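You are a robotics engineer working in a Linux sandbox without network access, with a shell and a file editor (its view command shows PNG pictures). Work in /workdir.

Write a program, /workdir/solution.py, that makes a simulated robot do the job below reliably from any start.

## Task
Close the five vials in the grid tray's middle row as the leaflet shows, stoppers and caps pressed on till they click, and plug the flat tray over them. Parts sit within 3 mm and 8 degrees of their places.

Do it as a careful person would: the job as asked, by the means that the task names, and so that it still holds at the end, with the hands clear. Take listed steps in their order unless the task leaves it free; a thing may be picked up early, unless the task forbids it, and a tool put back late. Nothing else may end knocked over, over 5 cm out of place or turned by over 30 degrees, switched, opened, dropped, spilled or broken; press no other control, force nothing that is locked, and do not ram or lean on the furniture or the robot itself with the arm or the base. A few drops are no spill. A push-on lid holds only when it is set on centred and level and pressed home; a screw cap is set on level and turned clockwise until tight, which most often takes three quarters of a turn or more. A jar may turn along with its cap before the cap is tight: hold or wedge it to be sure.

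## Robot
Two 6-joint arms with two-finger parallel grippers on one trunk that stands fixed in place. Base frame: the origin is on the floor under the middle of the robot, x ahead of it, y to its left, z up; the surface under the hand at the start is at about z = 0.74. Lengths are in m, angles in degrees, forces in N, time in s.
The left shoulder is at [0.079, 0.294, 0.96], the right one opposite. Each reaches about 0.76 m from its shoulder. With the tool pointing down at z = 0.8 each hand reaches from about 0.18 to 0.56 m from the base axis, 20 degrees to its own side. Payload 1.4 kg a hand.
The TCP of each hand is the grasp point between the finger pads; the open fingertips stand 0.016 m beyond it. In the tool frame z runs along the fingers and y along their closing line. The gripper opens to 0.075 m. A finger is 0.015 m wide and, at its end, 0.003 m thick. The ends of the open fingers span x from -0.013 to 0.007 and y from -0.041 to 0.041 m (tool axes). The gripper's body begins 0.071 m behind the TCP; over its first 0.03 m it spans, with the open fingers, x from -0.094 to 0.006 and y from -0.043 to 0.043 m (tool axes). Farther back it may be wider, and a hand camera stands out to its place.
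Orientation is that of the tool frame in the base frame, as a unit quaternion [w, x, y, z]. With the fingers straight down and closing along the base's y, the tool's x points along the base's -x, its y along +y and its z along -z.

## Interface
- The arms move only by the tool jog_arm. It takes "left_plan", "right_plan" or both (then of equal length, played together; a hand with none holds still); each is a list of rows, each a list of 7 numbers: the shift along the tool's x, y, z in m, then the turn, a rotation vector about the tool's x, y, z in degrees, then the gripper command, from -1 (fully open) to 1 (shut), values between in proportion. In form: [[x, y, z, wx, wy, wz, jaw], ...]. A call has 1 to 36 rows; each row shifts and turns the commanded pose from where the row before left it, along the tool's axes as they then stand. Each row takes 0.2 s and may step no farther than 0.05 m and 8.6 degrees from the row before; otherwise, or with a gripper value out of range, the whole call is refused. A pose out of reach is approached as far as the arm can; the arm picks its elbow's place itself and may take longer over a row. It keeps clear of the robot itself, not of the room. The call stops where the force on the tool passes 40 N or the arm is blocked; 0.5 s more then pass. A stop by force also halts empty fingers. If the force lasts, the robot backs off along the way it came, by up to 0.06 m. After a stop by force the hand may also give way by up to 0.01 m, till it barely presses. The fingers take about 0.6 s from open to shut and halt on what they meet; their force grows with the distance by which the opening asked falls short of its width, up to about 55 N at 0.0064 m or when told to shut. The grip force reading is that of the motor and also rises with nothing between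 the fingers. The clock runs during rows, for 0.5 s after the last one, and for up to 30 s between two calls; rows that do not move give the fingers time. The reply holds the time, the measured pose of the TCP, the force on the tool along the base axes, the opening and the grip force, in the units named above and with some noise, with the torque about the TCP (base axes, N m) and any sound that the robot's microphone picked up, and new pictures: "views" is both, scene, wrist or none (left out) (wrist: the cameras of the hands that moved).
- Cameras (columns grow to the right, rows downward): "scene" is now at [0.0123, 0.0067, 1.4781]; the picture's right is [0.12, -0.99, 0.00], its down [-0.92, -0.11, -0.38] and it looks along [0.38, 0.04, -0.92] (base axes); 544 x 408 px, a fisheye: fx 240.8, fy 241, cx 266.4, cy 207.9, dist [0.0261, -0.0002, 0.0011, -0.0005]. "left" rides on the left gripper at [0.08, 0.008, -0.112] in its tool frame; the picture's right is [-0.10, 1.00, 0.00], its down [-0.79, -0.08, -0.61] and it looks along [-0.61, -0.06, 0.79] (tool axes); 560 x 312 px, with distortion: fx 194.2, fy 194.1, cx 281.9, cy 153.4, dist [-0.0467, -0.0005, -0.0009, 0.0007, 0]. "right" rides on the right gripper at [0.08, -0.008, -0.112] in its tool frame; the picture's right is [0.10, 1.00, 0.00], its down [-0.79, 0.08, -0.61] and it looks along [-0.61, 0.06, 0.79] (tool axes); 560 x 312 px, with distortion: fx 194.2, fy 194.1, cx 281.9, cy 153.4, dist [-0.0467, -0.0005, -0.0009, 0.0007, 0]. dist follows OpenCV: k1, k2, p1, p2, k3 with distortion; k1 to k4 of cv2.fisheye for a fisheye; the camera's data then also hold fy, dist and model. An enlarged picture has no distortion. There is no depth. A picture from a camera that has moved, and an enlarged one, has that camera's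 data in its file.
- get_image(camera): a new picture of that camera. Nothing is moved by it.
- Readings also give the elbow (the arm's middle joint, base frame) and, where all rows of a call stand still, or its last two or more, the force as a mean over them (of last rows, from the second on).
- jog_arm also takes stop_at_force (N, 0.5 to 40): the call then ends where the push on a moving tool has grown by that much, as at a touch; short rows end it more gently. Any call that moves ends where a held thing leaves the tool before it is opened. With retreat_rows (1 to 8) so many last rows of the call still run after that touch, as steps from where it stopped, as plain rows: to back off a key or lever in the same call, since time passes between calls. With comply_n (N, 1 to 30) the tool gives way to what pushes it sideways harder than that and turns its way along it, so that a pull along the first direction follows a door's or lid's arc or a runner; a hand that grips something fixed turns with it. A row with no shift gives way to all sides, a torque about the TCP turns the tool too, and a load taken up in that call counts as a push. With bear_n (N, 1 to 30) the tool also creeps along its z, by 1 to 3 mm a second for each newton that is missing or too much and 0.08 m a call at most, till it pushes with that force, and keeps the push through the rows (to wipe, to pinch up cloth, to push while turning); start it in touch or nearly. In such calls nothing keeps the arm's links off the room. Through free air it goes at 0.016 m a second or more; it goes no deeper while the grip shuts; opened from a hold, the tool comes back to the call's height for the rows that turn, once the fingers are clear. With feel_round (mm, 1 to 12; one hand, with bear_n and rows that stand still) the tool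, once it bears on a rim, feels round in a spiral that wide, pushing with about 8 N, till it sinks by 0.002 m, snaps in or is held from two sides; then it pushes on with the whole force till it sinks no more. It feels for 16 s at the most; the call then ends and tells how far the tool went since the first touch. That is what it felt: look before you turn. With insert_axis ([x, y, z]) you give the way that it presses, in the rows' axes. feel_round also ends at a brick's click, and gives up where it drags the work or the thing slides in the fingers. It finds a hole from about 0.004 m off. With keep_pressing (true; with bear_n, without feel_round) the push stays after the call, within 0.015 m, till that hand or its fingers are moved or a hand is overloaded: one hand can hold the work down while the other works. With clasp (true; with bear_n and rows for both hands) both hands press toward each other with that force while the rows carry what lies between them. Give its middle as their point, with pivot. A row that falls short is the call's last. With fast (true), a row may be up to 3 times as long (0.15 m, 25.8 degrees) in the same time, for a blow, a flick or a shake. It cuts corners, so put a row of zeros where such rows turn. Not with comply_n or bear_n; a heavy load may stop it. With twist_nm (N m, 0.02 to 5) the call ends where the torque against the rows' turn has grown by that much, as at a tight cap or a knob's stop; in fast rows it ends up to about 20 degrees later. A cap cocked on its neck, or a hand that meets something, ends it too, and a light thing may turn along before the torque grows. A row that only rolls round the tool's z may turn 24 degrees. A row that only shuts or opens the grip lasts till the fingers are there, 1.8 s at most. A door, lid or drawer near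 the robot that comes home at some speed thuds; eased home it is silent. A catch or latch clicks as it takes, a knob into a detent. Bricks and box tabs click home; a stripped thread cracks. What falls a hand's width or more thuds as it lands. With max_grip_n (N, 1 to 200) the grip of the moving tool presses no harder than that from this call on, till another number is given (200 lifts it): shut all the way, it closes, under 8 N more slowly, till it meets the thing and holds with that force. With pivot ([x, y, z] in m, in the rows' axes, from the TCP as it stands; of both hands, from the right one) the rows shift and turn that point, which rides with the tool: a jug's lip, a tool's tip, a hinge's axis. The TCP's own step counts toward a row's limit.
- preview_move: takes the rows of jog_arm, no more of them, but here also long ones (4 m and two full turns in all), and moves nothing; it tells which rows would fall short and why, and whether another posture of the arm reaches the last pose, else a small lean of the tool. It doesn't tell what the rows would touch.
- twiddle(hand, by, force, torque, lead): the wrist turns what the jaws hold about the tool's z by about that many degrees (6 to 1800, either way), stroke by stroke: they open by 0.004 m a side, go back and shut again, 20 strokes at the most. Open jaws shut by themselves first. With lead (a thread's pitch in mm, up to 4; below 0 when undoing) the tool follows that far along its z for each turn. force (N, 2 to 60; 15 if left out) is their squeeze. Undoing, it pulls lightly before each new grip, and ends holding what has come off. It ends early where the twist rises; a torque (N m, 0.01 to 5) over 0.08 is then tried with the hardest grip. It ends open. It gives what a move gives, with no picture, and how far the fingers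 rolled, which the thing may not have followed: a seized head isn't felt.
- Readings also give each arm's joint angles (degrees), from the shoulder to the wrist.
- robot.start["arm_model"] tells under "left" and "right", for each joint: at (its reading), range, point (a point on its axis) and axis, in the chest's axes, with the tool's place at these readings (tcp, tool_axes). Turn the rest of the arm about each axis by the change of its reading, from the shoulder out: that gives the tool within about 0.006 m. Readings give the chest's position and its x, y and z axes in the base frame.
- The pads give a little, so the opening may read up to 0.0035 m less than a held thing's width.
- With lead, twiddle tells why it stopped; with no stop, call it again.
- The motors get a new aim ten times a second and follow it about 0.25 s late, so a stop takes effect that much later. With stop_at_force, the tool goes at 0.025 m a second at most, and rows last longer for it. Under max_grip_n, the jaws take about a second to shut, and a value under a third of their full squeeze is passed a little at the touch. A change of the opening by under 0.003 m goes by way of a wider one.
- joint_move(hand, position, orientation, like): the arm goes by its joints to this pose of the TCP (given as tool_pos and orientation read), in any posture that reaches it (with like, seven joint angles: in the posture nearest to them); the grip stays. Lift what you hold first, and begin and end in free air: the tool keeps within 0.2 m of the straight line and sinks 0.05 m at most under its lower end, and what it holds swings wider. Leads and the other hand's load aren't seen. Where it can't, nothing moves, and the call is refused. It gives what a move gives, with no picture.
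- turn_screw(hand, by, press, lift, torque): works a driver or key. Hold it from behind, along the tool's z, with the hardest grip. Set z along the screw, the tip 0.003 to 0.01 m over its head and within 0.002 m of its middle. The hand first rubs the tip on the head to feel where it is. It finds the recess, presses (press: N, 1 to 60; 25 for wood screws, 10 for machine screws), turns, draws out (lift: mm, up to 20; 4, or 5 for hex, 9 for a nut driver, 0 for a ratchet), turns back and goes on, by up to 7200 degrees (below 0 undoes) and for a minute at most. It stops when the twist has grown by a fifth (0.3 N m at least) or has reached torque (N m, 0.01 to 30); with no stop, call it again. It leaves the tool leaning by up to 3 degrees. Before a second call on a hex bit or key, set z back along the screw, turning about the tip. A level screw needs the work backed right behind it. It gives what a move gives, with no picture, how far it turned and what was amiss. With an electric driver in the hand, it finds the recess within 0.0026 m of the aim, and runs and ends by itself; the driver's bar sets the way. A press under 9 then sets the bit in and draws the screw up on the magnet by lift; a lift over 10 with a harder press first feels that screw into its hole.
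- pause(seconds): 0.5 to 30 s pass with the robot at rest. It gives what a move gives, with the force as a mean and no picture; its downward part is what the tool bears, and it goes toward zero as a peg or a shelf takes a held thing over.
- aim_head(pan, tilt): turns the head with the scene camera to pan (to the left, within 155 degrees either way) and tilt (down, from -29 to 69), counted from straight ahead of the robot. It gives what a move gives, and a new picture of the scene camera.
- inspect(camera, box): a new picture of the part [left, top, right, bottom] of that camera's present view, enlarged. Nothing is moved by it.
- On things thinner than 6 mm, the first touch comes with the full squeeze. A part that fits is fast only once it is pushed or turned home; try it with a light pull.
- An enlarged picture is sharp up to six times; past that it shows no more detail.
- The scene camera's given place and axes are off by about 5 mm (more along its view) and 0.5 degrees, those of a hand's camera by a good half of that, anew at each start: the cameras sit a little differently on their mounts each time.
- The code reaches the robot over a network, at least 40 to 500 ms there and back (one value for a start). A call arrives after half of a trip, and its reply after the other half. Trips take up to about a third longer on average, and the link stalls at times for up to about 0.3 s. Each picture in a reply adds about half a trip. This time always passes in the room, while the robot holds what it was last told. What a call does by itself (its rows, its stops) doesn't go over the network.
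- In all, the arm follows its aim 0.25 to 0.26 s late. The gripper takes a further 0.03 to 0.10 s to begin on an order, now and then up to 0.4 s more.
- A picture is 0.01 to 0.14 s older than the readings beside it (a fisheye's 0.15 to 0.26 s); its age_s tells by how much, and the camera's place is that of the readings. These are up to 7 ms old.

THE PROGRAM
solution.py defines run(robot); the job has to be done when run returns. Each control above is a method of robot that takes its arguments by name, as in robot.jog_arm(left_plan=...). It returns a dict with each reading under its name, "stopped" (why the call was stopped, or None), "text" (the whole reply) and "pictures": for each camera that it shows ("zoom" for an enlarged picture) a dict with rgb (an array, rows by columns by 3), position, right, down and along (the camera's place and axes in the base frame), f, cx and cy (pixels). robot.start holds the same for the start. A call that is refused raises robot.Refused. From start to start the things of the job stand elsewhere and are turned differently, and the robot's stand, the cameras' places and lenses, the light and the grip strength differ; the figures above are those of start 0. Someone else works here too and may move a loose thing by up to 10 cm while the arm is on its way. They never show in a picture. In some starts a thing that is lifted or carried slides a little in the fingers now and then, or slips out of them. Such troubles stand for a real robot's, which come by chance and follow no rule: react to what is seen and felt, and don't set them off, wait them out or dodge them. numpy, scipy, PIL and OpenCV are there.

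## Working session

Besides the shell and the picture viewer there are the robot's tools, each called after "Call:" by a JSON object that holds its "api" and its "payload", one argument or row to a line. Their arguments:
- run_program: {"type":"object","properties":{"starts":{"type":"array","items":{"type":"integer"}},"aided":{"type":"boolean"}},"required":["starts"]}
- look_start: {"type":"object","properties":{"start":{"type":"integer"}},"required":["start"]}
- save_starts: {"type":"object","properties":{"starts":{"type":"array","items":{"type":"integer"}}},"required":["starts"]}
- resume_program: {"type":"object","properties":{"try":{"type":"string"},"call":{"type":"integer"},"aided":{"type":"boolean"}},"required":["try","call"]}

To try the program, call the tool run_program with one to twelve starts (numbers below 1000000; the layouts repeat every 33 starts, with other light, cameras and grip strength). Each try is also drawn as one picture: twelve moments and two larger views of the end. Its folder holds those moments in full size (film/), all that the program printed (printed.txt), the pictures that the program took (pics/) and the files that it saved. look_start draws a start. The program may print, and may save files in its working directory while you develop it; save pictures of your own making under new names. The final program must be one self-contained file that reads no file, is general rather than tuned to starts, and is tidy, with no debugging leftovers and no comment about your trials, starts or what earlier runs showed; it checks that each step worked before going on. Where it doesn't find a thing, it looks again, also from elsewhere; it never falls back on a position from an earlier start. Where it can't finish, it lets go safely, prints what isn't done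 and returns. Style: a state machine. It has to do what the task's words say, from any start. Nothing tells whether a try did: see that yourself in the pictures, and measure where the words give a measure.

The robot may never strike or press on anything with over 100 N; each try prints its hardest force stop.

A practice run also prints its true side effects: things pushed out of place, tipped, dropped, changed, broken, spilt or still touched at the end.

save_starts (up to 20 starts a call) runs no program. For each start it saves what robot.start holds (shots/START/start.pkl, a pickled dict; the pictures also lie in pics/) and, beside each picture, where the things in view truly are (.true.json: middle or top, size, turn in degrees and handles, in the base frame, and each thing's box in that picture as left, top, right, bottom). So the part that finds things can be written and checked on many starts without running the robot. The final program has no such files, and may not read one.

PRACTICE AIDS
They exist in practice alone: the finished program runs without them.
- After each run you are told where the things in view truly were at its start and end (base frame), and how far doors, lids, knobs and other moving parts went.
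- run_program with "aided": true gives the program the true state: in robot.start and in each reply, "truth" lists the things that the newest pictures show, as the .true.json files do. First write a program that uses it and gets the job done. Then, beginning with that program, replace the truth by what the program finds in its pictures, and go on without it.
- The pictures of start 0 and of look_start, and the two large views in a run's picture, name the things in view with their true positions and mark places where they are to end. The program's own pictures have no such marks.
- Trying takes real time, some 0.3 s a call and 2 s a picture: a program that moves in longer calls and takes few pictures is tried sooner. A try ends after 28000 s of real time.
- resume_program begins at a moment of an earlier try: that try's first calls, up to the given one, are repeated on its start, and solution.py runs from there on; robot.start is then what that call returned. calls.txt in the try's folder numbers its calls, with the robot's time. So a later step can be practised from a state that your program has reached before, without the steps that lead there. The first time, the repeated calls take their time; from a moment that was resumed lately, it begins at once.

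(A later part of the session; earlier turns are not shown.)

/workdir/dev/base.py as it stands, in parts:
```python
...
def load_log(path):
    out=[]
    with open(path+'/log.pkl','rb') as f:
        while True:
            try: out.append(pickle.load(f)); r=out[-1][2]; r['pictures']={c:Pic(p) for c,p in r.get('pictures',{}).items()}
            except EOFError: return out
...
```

```bash
cd /workdir && cat src/20_models.py; cat dev/exp_head.py dev/env.py dev/ed.py dev/show.py dev/smoke.py dev/t9.py dev/t11.py; sed -n 1,117p dev/base.py | grep -n "class Rec" -A45
```

```text
# ---------------------------------------------------------------- shapes

STOPPER = Shape(Block((5.5, 0), (6.1, 0.7), (6.1, 8.9)), Block((9.35, 8.9), (9.35, 12.2), (8.75, 12.8)))
CAP = Shape(Block((12.6, 0), (12.6, 12.6), (11.6, 13.7)))
VIAL = Shape(Block((11, 0), (12.4, 1.5), (12.4, 32), (11.5, 35.5), (8, 40)), Block((8, 40), (8, 44)),
             Block((9.5, 44), (10, 44.5), (10, 47.3), (9.3, 48)), pace=MM)
VIAL_LIP = Shape(VIAL.blocks[-1])
CLOSED_VIAL = Shape(Block((13, 0), (13, 40)))
POWDER = Shape(Block((10.4, 1.5), (11.2, 2.5), (11.2, 13.2)), pace=MM)

POSTS = [Shape(Block((2.2, 0), (2.8, 0.6), (2.8, 10.3), at=(x, 0)), Block((6, 10.3), (6, 52.4), at=(x, 0)), pace=2 * MM)
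         for x in (-122, 122)]
SLAB = Block((4.6, 52.3), (8.1, 53.8), (9.6, 57.3), (9.6, 64), (8.1, 67.5), (4.6, 69), half=(127.4, 17.5))
COVER = Shape(SLAB, *POSTS[0].blocks, *POSTS[1].blocks, pace=3 * MM)
PIN_LENGTH = 10.3 * MM

STAND = Shape(Block((0.5, 0), (0.5, 2), half=(90, 40)),
              *(Block((0.5, 2), (0.5, 57), half=(3.5, 34.5), at=(x, 0)) for x in (-75.5, 75.5)), pace=4 * MM)
LEAFLET = Shape(Block((1, 0), (1, 305), half=(1, 213)), pace=8 * MM)
LEAFLET_LEAN = spun(Y, 30.5 * DEG)
TRUNK = Shape(Block((20, 0), (20, 1020), half=(115, 340)), Block((20, 1020), (20, 1600), half=(90, 120)))

TRAY = Shape(Block((8, -28), (8, 0), half=(129, 56)))
TRAY_HALF = np.array([137, 64]) * MM
TRAY_TOP = TABLE + 28 * MM
HOLE_PITCH = 44 * MM
HOLE_RADIUS = 13 * MM
HOLES = np.array([[i * HOLE_PITCH, j * 38 * MM, 0] for j in (0, -1, 1) for i in range(-2, 3)])
SOCKETS = np.array([[-122, 0, 0], [122, 0, 0]]) * MM


def straight_edge(a, b, count):
    return np.linspace(a, b, count + 2)[1:-1]


def across_sight(points, tangents, outward, eye):
    """Normals of edges that are square to the line of sight, on the side of `outward`."""
    normals = unit(np.cross(points - eye, tangents))
    return normals * np.sign((normals * outward).sum(-1))[:, None]


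def tray_outline(eye):
    """Edges of the grid tray's top face; the normals point from white to dark."""
    out = np.tile(circle(16), (len(HOLES), 1))
    bore = np.repeat(HOLES, 16, 0) + out * HOLE_RADIUS
    chamfer_seen = ((eye - bore) * (Z - out)).sum(1) > 0
    points, normals = [bore + np.where(chamfer_seen[:, None], -Z, out) * MM], [-out]
    for axis, side in itertools.product((0, 1), (-1, 1)):
        normal, along = np.eye(3)[axis] * side, np.eye(3)[1 - axis] * (TRAY_HALF[1 - axis] - 8 * MM)
        middle = normal * (TRAY_HALF[axis] - 0.3 * MM) - Z * 0.3 * MM
        points.append(straight_edge(middle - along, middle + along, 12 + 14 * axis))
        normals.append(np.tile(normal, (len(points[-1]), 1)))
    points, normals = np.concatenate(points), np.concatenate(normals)
    return points, across_sight(points, np.cross(Z, normals), normals, eye)


# ---------------------------------------------------------------- the hand, in the tool's frame

FULLY_OPEN = 75 * MM
FINGER_TIP = 16 * MM
FINGER_FLAT = 6.5 * MM
FINGER_EDGE = np.array([[-21.6, 0, -4], [-9.4, 0, 11], [-4.5, 0, 16],
                        [6.3, 1.2, 16], [6.3, 2.8, 16], [6.5, 4.2, 7], [6.5, 6.2, -4]]) * MM


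def finger_flare(back):
    """The x of a finger's flared edge, `back` behind its tip."""
    return np.interp(back, np.array([0, 36, 62, 90]) * MM, np.array([-4.5, -35, -82, -94]) * MM)


def finger_thickness(back):
    return np.interp(back, np.array([0, 33, 66, 90]) * MM, np.array([2.8, 9, 30, 30]) * MM)


def finger_section(opening, side, back, margin=0.0, count=2):
    return np.stack(combinations(np.linspace(finger_flare(back) - margin, FINGER_FLAT + margin, count),
                                 side * (opening / 2 + np.array([-margin, finger_thickness(back) + margin])),
                                 [FINGER_TIP - back]), -1)


def finger_slabs(opening, margin):
    """Corners of the convex pieces of both fingers."""
    backs = np.array([0, 33, 48, 62, 88]) * MM - margin
    return [np.concatenate([finger_section(opening, side, back, margin) for back in pair])
            for side in (-1, 1) for pair in zip(backs, backs[1:])]


def fingertips_outline(eye):
    parts = []
    for side in (-1, 1):
        corners, out = (FINGER_EDGE + Y * FULLY_OPEN / 2) * [1, side, 1], Y * side
        for first, count, outward in ((0, 20, -out), (1, 12, -out), (3, 6, Z), (4, 14, out), (5, 14, out)):
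            a, b = corners[first:first + 2]
            points = straight_edge(a, b, count)
            parts.append((points, across_sight(points, b - a, outward, eye)))
    return joined(parts)


def hand_balls(opening):
    """Balls that stand for the hand; they grow toward the wrist, whose place is less sure."""
    fingers = [finger_section(opening, side, back * MM, count=2 + back // 20)
               for side in (-1, 1) for back in (0, 7, 14, 22, 32, 42, 52, 64, 86)]
    body = np.stack(combinations(np.linspace(-94, 6, 4), np.linspace(-48, 48, 4), [-71, -101]), -1) * MM
    motors = [[-44, 0, z, 36] for z in (-120, -150, -180)]
    camera = [[x, 0, -122, 12] for x in (10, 30, 50, 70)] + [[88, y, -122, 16] for y in (-8, 8)]
    balls = np.r_[np.pad(np.concatenate(fingers + [body]), ((0, 0), (0, 1))), np.array(motors + camera) * MM]
    balls[:, 3] += MM + 0.025 * norm(balls[:, :3] - Z * FINGER_TIP)
    return balls


def pad_point(pitch, depth):
    """The middle of a leaning pad's level section, `depth` above its lowest corner."""
    pad = np.concatenate([finger_section(0, 0, back, count=60) for back in np.arange(0, 30, 0.25) * MM])
    height = leaning(0, pitch)(pad)[:, 2]
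    return pad[abs(height - height.min() - depth) < 0.2 * MM].mean(0)


import sys, pickle; sys.path.insert(0,'/workdir/dev')
from base import Rec
np.set_printoptions(suppress=True,precision=1,linewidth=200)
import sys,glob; sys.path.insert(0,'/workdir/dev')
import os; os.chdir("/workdir"); os.path.exists("pics/a.png") and os.remove("pics/a.png")
from base import load_log,quat_R
from mont import mont
from plot import plot
for _f in sorted(glob.glob('/workdir/src/*.py')): exec(compile(open(_f).read(),_f,'exec'))
np.set_printoptions(suppress=True,precision=int(os.environ.get("P",1)),linewidth=200)
def draw(v,pts,col=(255,0,0),im=None,k=1):
    if im is None: im=cv2.resize(v.rgb.astype('uint8'),None,fx=k,fy=k,interpolation=cv2.INTER_CUBIC)
    for p in (v.project(pts)+.5)*k-.5:
        if abs(p).max()<1e4: cv2.circle(im,(int(round(p[0])),int(round(p[1]))),1,col,-1)
    return im
def extra(r):
    return [l for l in r['text'].split('\n') if not l.startswith(('t:','left_','right_','chest','head pan')) and 'allow a turn' not in l and 'times; it has' not in l]
from base import load_notes
def matches(run,**o):
    L=load_log('runs/'+run)
    for w,d in load_notes('runs/'+run):
        if w!='match' or any(d[k] not in o[k].split(',') for k in o): continue
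        v=View(list(L[d['n']][2]['pictures'].values())[0],Pose(*d['cam'])); v.tool=Pose(*d['tool'])
        v.clear=np.unpackbits(d['clear'])[:v.clear.size].reshape(v.clear.shape)
        yield v,Pose(*d['guess']),Pose(*d['pose']),d
def sub(path,*pairs):
    s=open(path).read()
    for a,b in zip(pairs[::2],pairs[1::2]):
        assert s.count(a)==1,(s.count(a),a)
        s=s.replace(a,b)
    open(path,'w').write(s)
def between(path,a,b,new):
    s=open(path).read(); i=s.index(a); j=s.index(b,i) if b else len(s)
    open(path,'w').write(s[:i]+new+s[j:])
"""show.py RUN filter(s): montage of logged matches. filters: kind=,who=,fn=,n=a-b ; cols=,size=,max="""
from env import *
from base import load_notes
run=sys.argv[1]; o=dict(a.split('=') for a in sys.argv[2:]); L=load_log('runs/'+run); ims=[];lab=[]
for w,d in load_notes('runs/'+run):
    if w!='match' or any(d[k] not in o[k].split(',') for k in ('kind','who','fn') if k in o): continue
    if 'n' in o and not any(int(r.split('-')[0])<=d['n']<=int(r.split('-')[-1]) for r in o['n'].split(',')): continue
    v=View(list(L[d['n']][2]['pictures'].values())[0],Pose(*d['cam'])); im=v.rgb.astype('uint8')
    v.clear=np.unpackbits(d['clear'])[:v.clear.size].reshape(v.clear.shape); ok=v.shows(v.project(d['pts']))
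    if 'raw' not in o: draw(v,d['pts'][ok],(255,0,0),im); draw(v,d['pts'][~ok],(255,255,0),im)
    ims.append(im); lab.append(f"{d['n']} {d['who']} {d['share']:.2f}")
m=int(o.get('max',16)); mont(ims[:m],cols=int(o.get('cols',4)),size=int(o.get('size',480)),labels=lab)
"""replays a logged run's replies into the built solution till the calls differ"""
import runpy,sys,os,tempfile,numpy as np
sys.path.insert(0,'/workdir/dev')
from base import load_log
L=load_log('/workdir/runs/'+(sys.argv[1] if len(sys.argv)>1 else '016_start4')); N=int(sys.argv[2]) if len(sys.argv)>2 else 60
os.chdir(tempfile.mkdtemp())
class Stop(BaseException): pass
class R:
    start=L[0][2]; i=0
    class Refused(Exception): pass
    def __getattr__(s,n):
        def f(**k):
            s.i+=1
            while s.i<len(L) and L[s.i][0]!=n: s.i+=1
            if s.i>=min(N,len(L)): raise Stop
            r=dict(L[s.i][2]); r['pictures']={c:{**p,'rgb':p['rgb']} for c,p in r['pictures'].items()}; return r
        return f
g=runpy.run_path('/workdir/solution.py')
try: g['run'](R())
except Stop: print('smoke ok')
G=g['run'].__globals__
if '_load' in G:
    import glob; j=G['_load'](sorted(glob.glob('job_*'),key=os.path.getmtime)[-1]); print(j.arms[0].give(np.zeros(3),np.array([0,0,-1.5]))*1e3, os.popen('du -sh .').read())
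from env import *
import time
ims=[]
for s in [int(a) for a in sys.argv[1:]] or (0,1,2,3,4,5,7,8,9,10,14,16):
    L=load_log(f'runs/005_start{s}'); t0=time.time(); DEBUG.clear()
    V=[View(L[2][2]['pictures']['scene'])]+[View(r['pictures']['zoom']) for n,k,r in L[3:9]]
    S=Scene(V,np.zeros(5)); M=S.map
    print(s,[len(S.loose(k)) for k in SMALL_PARTS+(COVERS,)],len(S.things),[ (t.pose.p*1e3,round(bearing(t.pose.R[:,0])/DEG,1)) for t in S.things if t.shape is STAND],round(time.time()-t0,1),{k.name:([round(m.share,2) for n,m,a in DEBUG if n==k.name and m.share<.6],[int(f([a for n,m,a in DEBUG if n==k.name and m.share>.4],default=0)) for f in (min,max)]) for k in SMALL_PARTS})
    im=M.rgb.clip(0,255).astype('uint8'); im[M.top==0]//=2
    for x in S.things[1:]: draw(M,x.pose(x.shape.outline(x.pose.inverse(M.pose.p))[0]),(255,0,0) if x.shape in (TRAY,LEAFLET,COVER,STAND,VIAL,CAP,STOPPER) else (255,0,255),im)
    ims.append(im[::-1,::-1])
mont(ims,cols=4,size=500)
from env import *
import time,pickle
class R: pass
for s in [int(a) for a in sys.argv[2:]] or (0,1,2,3,4,5,7,8,9,10,14,16):
    L=load_log(f'runs/005_start{s}'); R.start=L[0][2]
    V=[View(L[2][2]['pictures']['scene'])]+[View(r['pictures']['zoom']) for n,k,r in L[3:9]]
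    S=Scene(V,np.zeros(5)); A=[Arm(R,h) for h in ('left','right')]; rng=np.random.default_rng(0)
    print(s,'tray',S.tray.p,'lookouts',[len(lookouts(a,S.tray(HOLES),S.things,m,rng)) for a in A for m in (.06,.035)])
    for kind in SMALL_PARTS:
        seats={i:S.tray@Pose(HOLES[i]+Z*kind.home) for i in range(5)}; out=[]; t0=time.time()
        while seats and 's' in sys.argv[1]:
            p=Planner(S,kind,rng,0).choose(A,S.loose(kind),seats)
            if not np.isfinite(p.cost): out.append('NONE'); break
            out.append(f'{p.arm.side[0]}{p.seat}:{p.cost:.1f}/{180-p.grip.poses.tilt/DEG:.0f}')
            S.things=S.without(p.part.p)
            if p.seat is None: S.things.append(Thing(kind.shape,p.target))
            else:
                del seats[p.seat]
                if kind is VIALS: S.things.append(Thing(CLOSED_VIAL,S.tray@Pose(HOLES[p.seat])))
        S.things=[t for t in S.things if t.shape is not kind.shape]
        if out: print('   ',kind.name,*out,round(time.time()-t0,1))
    if 'c' in sys.argv[1]:
        S.things+=[Thing(CLOSED_VIAL,S.tray@Pose(h)) for h in HOLES[:5]]
        for i in range(3):
            t0=time.time(); p=Planner(S,COVERS,rng,0).choose(A,S.loose(COVERS),{0:S.tray@Pose(Z*COVERS.home)})
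            if not np.isfinite(p.cost): print('    cover NONE',S.loose(COVERS)[0].tilt/DEG); break
            print(f'    cover {p.arm.side} {p.cost:.1f} tilt {p.part.tilt/DEG:.0f}->{p.target.tilt/DEG:.0f} grip',p.grip.poses.p*1e3,p.grip.poses.axis,(p.arm.model.solve(p.part@p.grip.poses)/DEG).round(),(p.arm.model.solve(p.target@p.grip.poses)/DEG).round(),round(time.time()-t0,1))
            if p.seat is not None: break
            S.things=S.without(p.part.p)+[Thing(COVER,p.target)]
61:class Rec:
62-    """records every call and reply"""
63-    def __init__(s,robot):
64-        s.r=robot; s.start=robot.start; s.Refused=robot.Refused; s.f=open('log.pkl','wb'); s.g=open('notes.pkl','wb'); pickle.dump(('start',{},robot.start),s.f); s.n=0; s.last_truth=None
65-    def note(s,what,d): pickle.dump((what,d),s.g); s.g.flush()
66-    def __getattr__(s,n):
67-        def f(**k):
68-            t=time.time(); s.n+=1; r=getattr(s.r,n)(**k); r['wall']=time.time()-t
69-            if r.get('truth'): s.last_truth=r['truth']
70-            if r.get('heard') and r['heard']!='snap' or r.get('stopped'): print(f'    #{s.n} !!',r.get('heard'),r.get('stopped'))
71-            q=dict(r); q['pictures']={c:{**p,'rgb':cv2.imencode('.jpg',np.ascontiguousarray(p['rgb']),[cv2.IMWRITE_JPEG_QUALITY,98,cv2.IMWRITE_JPEG_SAMPLING_FACTOR,cv2.IMWRITE_JPEG_SAMPLING_FACTOR_444])[1]} for c,p in r.get('pictures',{}).items()}
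72-            pickle.dump((n,k,q),s.f); s.f.flush(); return r
73-        return f
74-class Pic(dict):
75-    def __getitem__(s,k):
76-        v=dict.__getitem__(s,k)
77-        return cv2.imdecode(v,1) if k=='rgb' and v.ndim<3 else v
78-def load_notes(path):
79-    out=[]
80-    with open(path+'/notes.pkl','rb') as f:
81-        while True:
82-            try: out.append(pickle.load(f))
83-            except EOFError: return out
84-def load_log(path):
85-    out=[]
86-    with open(path+'/log.pkl','rb') as f:
87-        while True:
88-            try: out.append(pickle.load(f)); r=out[-1][2]; r['pictures']={c:Pic(p) for c,p in r.get('pictures',{}).items()}
89-            except EOFError: return out
90-def zoom_box(c,P,radius):
91-    """box of camera c whose enlargement is a square window about P"""
92-    A=np.array([c['right'],c['down'],c['along']]); d=A@(np.array(P)-c['position']); m=d[:2]/d[2]; h=radius/d[2]
93-    return window_box(c,m,h)
94-def window_box(c,m,h):
95-    A=np.array([c['right'],c['down'],c['along']])
96-    want=np.r_[m-h,m+h]; px=lambda x,y: project(c,c['position']+np.array([x,y,1])@A)
97-    box=np.array([px(m[0]-h,m[1])[0],px(m[0],m[1]-h)[1],px(m[0]+h,m[1])[0],px(m[0],m[1]+h)[1]])
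98-    for _ in range(8):
99-        d=ray(c,box[[[0,1],[2,1],[0,3],[2,3]]])@A.T; d=d[:,:2]/d[:,2:]
100-        box+=0.5*c['f']*(want-np.r_[d.min(0),d.max(0)])/(1+(m@m if c['model']=='fisheye' else 0))
101-    H,W=c['rgb'].shape[:2]
102-    return [int(round(v)) for v in np.clip(box,0,[W,H,W,H])]
103-class Hand:
104-    def __init__(s,robot,h):
105-        s.r=robot;s.h=h;s.last=robot.start;s.jaw=-1 if robot.start[h+'_gripper_width']>0.07 else 1; s.sync()
106-    def pose(s,r=None):
```

```bash
cd /workdir && nproc && time python3 dev/t9.py
```

```text
2
0 [5, 5, 5, 1] 29 [(array([ 542.2, -280.2,  740. ]), np.float64(-0.1))] 1.7 {'vial': ([0.3, 0.05], [257, 757]), 'stopper': ([0.37], [256, 323]), 'cap': ([], [612, 685])}
1 [5, 5, 5, 1] 30 [(array([ 587.8, -276.5,  740. ]), np.float64(0.1))] 1.6 {'vial': ([0.04], [339, 537]), 'stopper': ([], [270, 300]), 'cap': ([], [623, 796])}
2 [5, 5, 5, 1] 28 [(array([ 638.4, -278.8,  740. ]), np.float64(-0.0))] 1.5 {'vial': ([0.04], [379, 404]), 'stopper': ([], [275, 287]), 'cap': ([], [684, 807])}
3 [5, 5, 5, 1] 30 [(array([ 606. , -182.8,  740. ]), np.float64(-0.1))] 1.6 {'vial': ([0.04], [357, 389]), 'stopper': ([0.36], [292, 320]), 'cap': ([], [640, 709])}
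4 [5, 5, 5, 1] 30 [(array([ 540.6, -168.2,  740. ]), np.float64(-0.3))] 1.6 {'vial': ([0.03], [343, 482]), 'stopper': ([0.24], [278, 312]), 'cap': ([], [593, 639])}
5 [5, 5, 5, 1] 29 [(array([ 490.5, -233.8,  740. ]), np.float64(-0.6))] 1.6 {'vial': ([0.38, 0.04], [282, 350]), 'stopper': ([0.17], [275, 303]), 'cap': ([], [592, 645])}
7 [7, 5, 5, 1] 30 [(array([ 532.8, -177.3,  740. ]), np.float64(0.6))] 1.6 {'vial': ([0.53, 0.45, 0.03], [321, 693]), 'stopper': ([], [267, 315]), 'cap': ([], [575, 621])}
8 [5, 5, 5, 1] 30 [(array([ 594.8, -173. ,  740. ]), np.float64(0.3))] 1.7 {'vial': ([0.02], [260, 404]), 'stopper': ([0.18, 0.15], [282, 331]), 'cap': ([], [631, 685])}
9 [5, 5, 5, 1] 27 [(array([ 538.5, -341.1,  740. ]), np.float64(0.1))] 1.5 {'vial': ([0.04], [306, 425]), 'stopper': ([], [251, 293]), 'cap': ([], [584, 643])}
10 [5, 5, 5, 1] 28 [(array([ 635.2, -331. ,  740. ]), np.float64(0.2))] 1.5 {'vial': ([0.06], [356, 464]), 'stopper': ([], [271, 298]), 'cap': ([], [684, 737])}
14 [5, 5, 5, 1] 29 [(array([ 594.2, -276. ,  740. ]), np.float64(-0.1))] 1.5 {'vial': ([0.04], [262, 407]), 'stopper': ([], [264, 300]), 'cap': ([], [590, 782])}
16 [5, 5, 5, 1] 29 [(array([ 650.6, -280.2,  740. ]), np.float64(0.1))] 1.6 {'vial': ([0.04], [370, 498]), 'stopper': ([], [284, 326]), 'cap': ([], [640, 698])}
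real	0m23.945s
user	0m29.405s
sys	0m0.659s
```

View /workdir/pics/a.png

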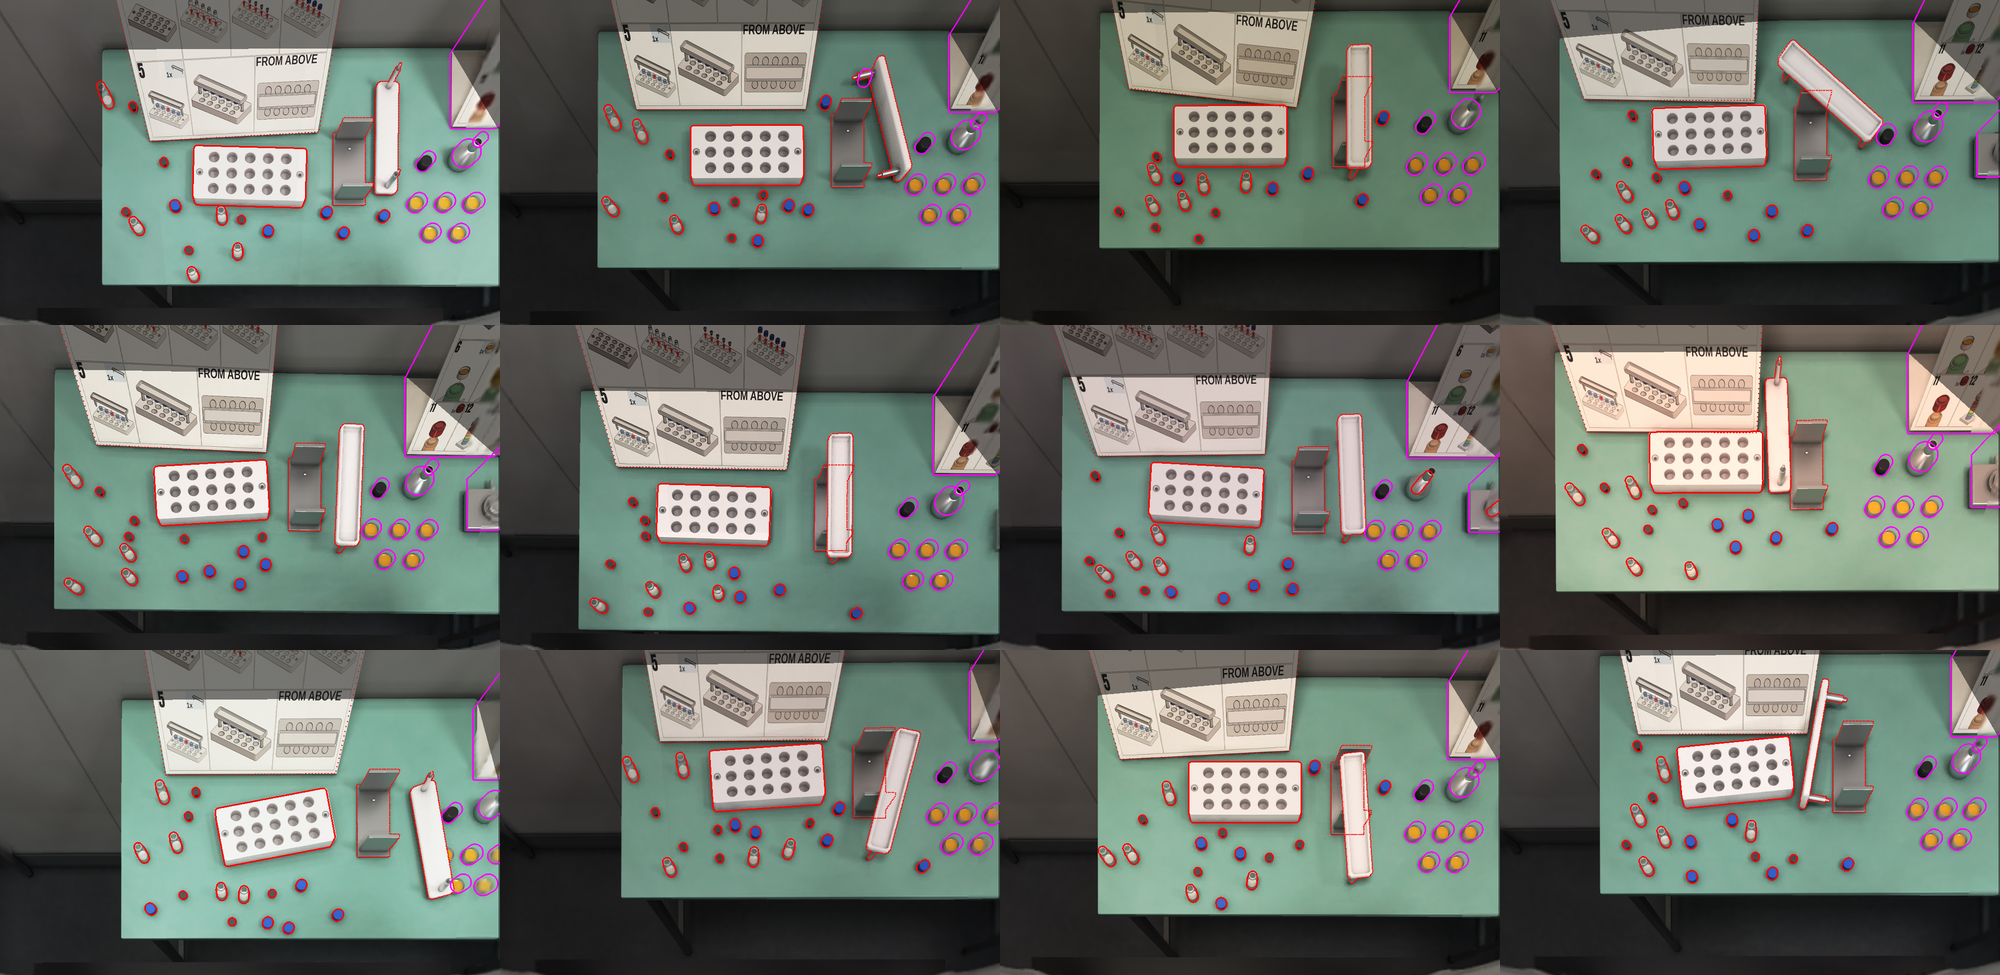

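```bash
cd /workdir && grep -h "lower" runs/018_start0/printed.txt | cut -c1-560 | sed -n '1p;3p;7p;8p;9p;10p;20p;22p'; tail -3 runs/018_start0/printed.txt | tr -s ' '; tail -1 runs/018_start0/calls.txt | cut -c1-200
```

```text
    lower (-0.7 -0.1 20.2|-2) (-1.7 0.1 18.9|-1) (-0.7 -0.0 18.5|0) (0.6 0.2 18.5|3) (1.2 -0.4 17.3|3) (-0.4 -0.2 15.2|2) (0.3 0.1 13.3|3) (-0.7 0.7 11.6|3) (-0.4 0.4 9.6|3) (-0.1 0.4 6.7|1) (-0.1 -0.5 5.8|2) P(0.2 -0.4 0.6|1) (-0.4 0.1 0.1|6) P(-1.0 0.6 -0.8|12) turn 0.3 w 23.7
    lower (-1.9 0.6 19.0|-1) (-1.5 0.2 18.6|0) (0.5 0.6 19.0|0) (0.6 0.5 17.3|3) (0.4 0.2 15.5|3) (0.0 0.1 14.1|2) (0.2 0.5 11.9|2) (-0.3 0.1 9.6|2) (-0.1 0.1 7.4|3) (0.0 -0.9 4.8|4) (0.0 -0.4 2.4|3) (0.4 -0.0 0.9|4) (0.4 -0.2 0.6|8) P(-0.2 0.6 -0.7|13) (-0.3 0.7 -1.1|16) turn 0.5 w 23.9
    lower (0.3 0.7 14.6|-1) (-0.0 0.4 13.9|1) (0.1 0.6 13.6|2) (-0.4 0.5 11.4|2) (-0.4 0.7 8.3|0) (-0.4 0.1 6.9|2) (0.0 0.1 6.3|6) P(0.8 0.9 5.3|11) P(0.3 0.5 4.5|12) W(0.9 0.8 4.7|14) W(3.6 1.8 2.1|12) (3.0 1.0 1.9|13) P(2.4 1.0 0.6|16) (1.9 0.5 0.4|18) P(1.9 0.7 -0.7|23) turn 3.0 w 18.0
    lower (0.1 -1.1 9.0|3) (-0.2 -0.2 5.9|2) (0.2 -0.4 5.0|2) P(-0.4 -0.5 3.0|10 snap) turn 0.5 w 3.2
    lower (-0.5 0.8 13.2|-0) (0.2 0.3 12.7|0) (-0.1 0.7 10.6|-1) (0.6 -0.3 10.2|0) (0.8 -0.6 9.1|2) (0.7 0.1 6.7|2) (0.8 -0.0 4.9|4) (0.3 -0.1 4.4|5) P(0.3 -0.1 3.1|11) (0.3 -0.1 2.8|12) P(0.3 0.3 1.6|18) turn 0.7 w 17.7
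    lower (-0.2 0.1 8.7|2) (0.3 -1.0 6.7|2) (0.6 -0.7 5.0|3) (1.1 -0.3 3.2|5) (1.2 -0.9 1.9|7 snap) turn 0.5 w 3.3
    lower (0.6 -0.2 15.3|-1) (-0.3 0.4 13.9|1) (-1.0 1.5 11.6|-1) (-0.4 0.5 10.8|-1) P(-0.2 1.5 9.7|2) (0.3 0.7 7.8|2) (-0.1 0.4 6.2|4) (-0.2 0.1 4.4|3) (-0.1 -0.3 1.9|3) (-0.7 -0.4 0.2|3) (0.5 -0.4 -0.5|6) P(0.0 -0.8 -2.2|8 snap) turn 0.1 w 24.6
    lower (-1.1 -1.9 13.2|-0) (-0.6 -2.0 12.2|1) (-0.2 -1.2 12.1|0) (0.4 0.0 11.3|1) P(0.1 0.2 6.0|0) (-0.2 0.0 5.0|2) P(-0.9 0.2 0.3|2) (-0.7 0.2 -0.6|4) P(0.2 0.3 -2.4|11 snap) turn 0.8 w 24.6
[3 3 3 3 3]
 
END [3 3 3 3 3] False
941 1383.3 s inspect
```

```bash
cd /workdir && cat > /tmp/q.py <<'E'
import sys; sys.path.insert(0,'/workdir/dev')
from base import *
from collections import Counter
import glob
c=Counter()
for r in glob.glob('/workdir/runs/018*'):
    try: L=load_log(r)
    except Exception as e: continue
    for n,k,d in L:
        if d.get('heard'): c[n,d['heard']]+=1
    K={n:list(d) for n,k,d in L}
print(c); print(K['inspect'],K['get_image'])
E
python3 /tmp/q.py; cat dev/t20.py; time python3 dev/t11.py c
```

```text
Counter({('jog_arm', 'snap'): 41, ('jog_arm', 'pop'): 3})
['stopped', 'text', '5.10 times; it has an f, cx and cy of its own', 'truth', 'pictures', 'wall'] ['stopped', 'text', 'taken', 'truth', 'pictures', 'wall']
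"""re-runs the close sightings on logged pictures; prints shares and the bias against the truth"""
from env import *
import time
from multiprocessing import Pool
class FA:
    def __init__(s,v): s.v=v; s.pose=v.tool; s.mount=v.tool.inverse@v.pose; s.opening=.02
    def look(s): return s.v
    def look_at(s,*a): return s.v
_sp=sight_part; last=[None]
def sight_part(*a,**k): last[0]=_sp(*a,**k); return last[0]
import env; env.sight_part=sight_part
def one(run):
    res={}; out=[]
    run=run.split('/')[-1]; L=load_log('runs/'+run); cnt=0; t0=time.time()
    for v,g,p,d in matches(run,kind=sys.argv[1]):
        k={x.name:x for x in SMALL_PARTS}[d['kind']]; a=FA(v)
        try:
            if d['fn']=='sight_resting':
                part=sight_resting(a,k,g,(14 if cnt>=0 else 4)*MM); cnt=-1; out.append(f"r{(part.p[2]-TABLE)*1e3:.0f}/{last[0].share*100:.0f}")
            elif d['fn']=='sight_held' and d['who']=='pick':
                held=a.pose.inverse@part; held=sight_held(a,k,held+Y*-held(k.shape.centre)[1]); cnt=0; out.append(f"g{last[0].share*100:.0f}")
            elif d['fn']=='sight_tray' and cnt==0 and d['who']=='fit': tray=sight_tray(a,g); tn=d['n']
            elif d['fn']=='sight_held' and cnt==0:
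                cnt=1; h0=held; held=sight_held(a,k,held); p=a.pose@held; s=h0.step_to(a.pose.inverse@last[0].pose); out.append(f"h{last[0].share*100:.0f}({norm(s[:3])*1e3:.1f},{s[4]/DEG:.0f})|")
                T=L[d['n']][2]['truth']+L[tn][2]['truth']; c=p(k.shape.centre); h=tray(HOLES[:5]); s=norm(h-p.p).argmin()
                near=lambda name,q:min((t for t in T if t['name'].endswith(name)),key=lambda t:norm(t['centre']-q))
                A=np.array(near(k.name,c)['centre']); tt=near('grid tray',c); TT=spun(Z,bearing(tray.R[:,0]))+np.r_[tt['centre'][:2],TRAY_TOP]; b=TT(HOLES[s])
                if k is not VIALS: b=(b+2*np.r_[near('vial',b)['centre'][:2],TRAY_TOP])/3
                e=((c-h[s])-(A-b))@spun(Z,bearing(c-v.pose.p)).R*1e3
                if norm(e)<6: res.setdefault((k.name,run,L[d['n']][1]['camera'][0]),[]).append(e)
        except Trouble as t: out.append(f"T{d['n']}/{last[0].share:.2f}|"); cnt=1
    if os.environ.get('V'): print(run[9:],*out,round(time.time()-t0))
    return res
res={}
with Pool(2) as P:
    for r in P.map(one,sys.argv[2:],1): res.update(r)
for kn in sys.argv[1].split(','):
    print(kn,' '.join(f"{k[1][9:]}{k[2]}{np.mean(v,0)}" for k,v in res.items() if k[0]==kn))
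    A=np.array([np.mean(v,0) for k,v in res.items() if k[0]==kn]); print('   mean',A.mean(0).round(2).tolist(),'std',A.std(0))
0 tray [ 0.5 -0.   0.8] lookouts [393, 684, 579, 923]
    cover NONE 179.85553474671664
1 tray [ 0.6 -0.   0.8] lookouts [310, 545, 376, 655]
    cover right 6.5 tilt 90->90 grip [ 20.5 -24.9  60.7] [-0.6  0.8  0. ] [-11.  52. -11.  11.  16. -20.] [ 47.  50.  -9.  18.  28. -38.] 0.8
    cover left 3.7 tilt 90->0 grip [ 67.  -32.   60.7] [0. 1. 0.] [-39.  42.  -2.  49.   0.  48.] [-55.  81. -23. -60.  55.  90.] 0.1
2 tray [0.6 0.  0.8] lookouts [203, 393, 159, 336]
    cover right 8.2 tilt 4->90 grip [-11.6 -23.1  60.7] [0.8 0.6 0. ] [-17.  73.  -4. -67.  57.  84.] [ 44.  43.  13. -16.  15. -13.] 0.7
    cover left 3.8 tilt 90->0 grip [ 69.8 -27.6  60.7] [-0.2  1.   0. ] [ -9.  48.  -9.  53. -10. -72.] [-49.  88. -40. -50.  59.  90.] 0.2
3 tray [0.6 0.1 0.8] lookouts [345, 561, 163, 273]
    cover NONE 7.338807484532913
4 tray [0.5 0.1 0.8] lookouts [580, 867, 365, 581]
    cover left 7.2 tilt 1->0 grip [ 69.8 -27.6  60.7] [-0.2  1.   0. ] [-49.  78.  -7. -73. -34.  89.] [-52.  75.  -6. -70.  66.  90.] 0.8
5 tray [0.5 0.1 0.8] lookouts [585, 970, 445, 792]
    cover left 14.4 tilt 4->90 grip [ 13.4 -20.9  60.7] [-0.9  0.5  0. ] [-53.  80.  -9. -75.  23. -91.] [-58.  51.   7. -28. -15.   9.] 2.5
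    cover right 2.6 tilt 90->0 grip [-23.  -28.   60.7] [0. 1. 0.] [ 1. 21. 35. 34.  0. 76.] [ 62.  74.  -5. -71. -64. -90.] 0.1
7 tray [0.5 0.1 0.8] lookouts [555, 900, 309, 542]
    cover left 7.3 tilt 1->0 grip [102.8 -31.6  60.7] [-0.2  1.   0. ] [-51.  76.  -5. -72. -27.  89.] [-55.  73.   0. -74.  62.  90.] 0.9
8 tray [0.6 0.1 0.8] lookouts [367, 578, 130, 236]
    cover left 8.9 tilt 180->90 grip [-122.7   -2.5   27.4] [0.2 0.8 0.5] [-32.  63. -23.  -5. -35.  24.] [-64.  44.  18.   4.  25. 106.] 1.0
    cover right 1.4 tilt 90->0 grip [-23.  -32.   60.7] [0. 1. 0.] [ 28.  35.  10.  44.  -0. -73.] [ 52.  89. -41. -49. -51. -90.] 0.2
9 tray [ 0.5 -0.1  0.8] lookouts [327, 571, 706, 1072]
    cover NONE 163.95691647332157
10 tray [ 0.6 -0.1  0.8] lookouts [91, 198, 278, 459]
    cover right 9.8 tilt 3->0 grip [ 56.5 -24.9  60.7] [0.6 0.8 0. ] [-27.  75.  -6. -69.  63.  86.] [ 31.  71.   6. -78. -67.  90.] 1.1
14 tray [ 0.6 -0.   0.8] lookouts [271, 430, 326, 520]
    cover left 6.3 tilt 4->0 grip [ 65.  -28.   60.7] [0. 1. 0.] [-43.  92. -40. -58. -42. -90.] [-45.  74.  -3. -72.  45. -90.] 0.1
16 tray [0.6 0.  0.8] lookouts [139, 278, 115, 235]
    cover right 5.3 tilt 90->0 grip [-103.5  -31.4   60.7] [0.3 0.9 0. ] [ 15.  66. -48.  51.  -8.  23.] [ 47.  85. -32. -55. -61.  90.] 0.2
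real	0m57.557s
user	1m3.315s
sys	0m0.579s
```

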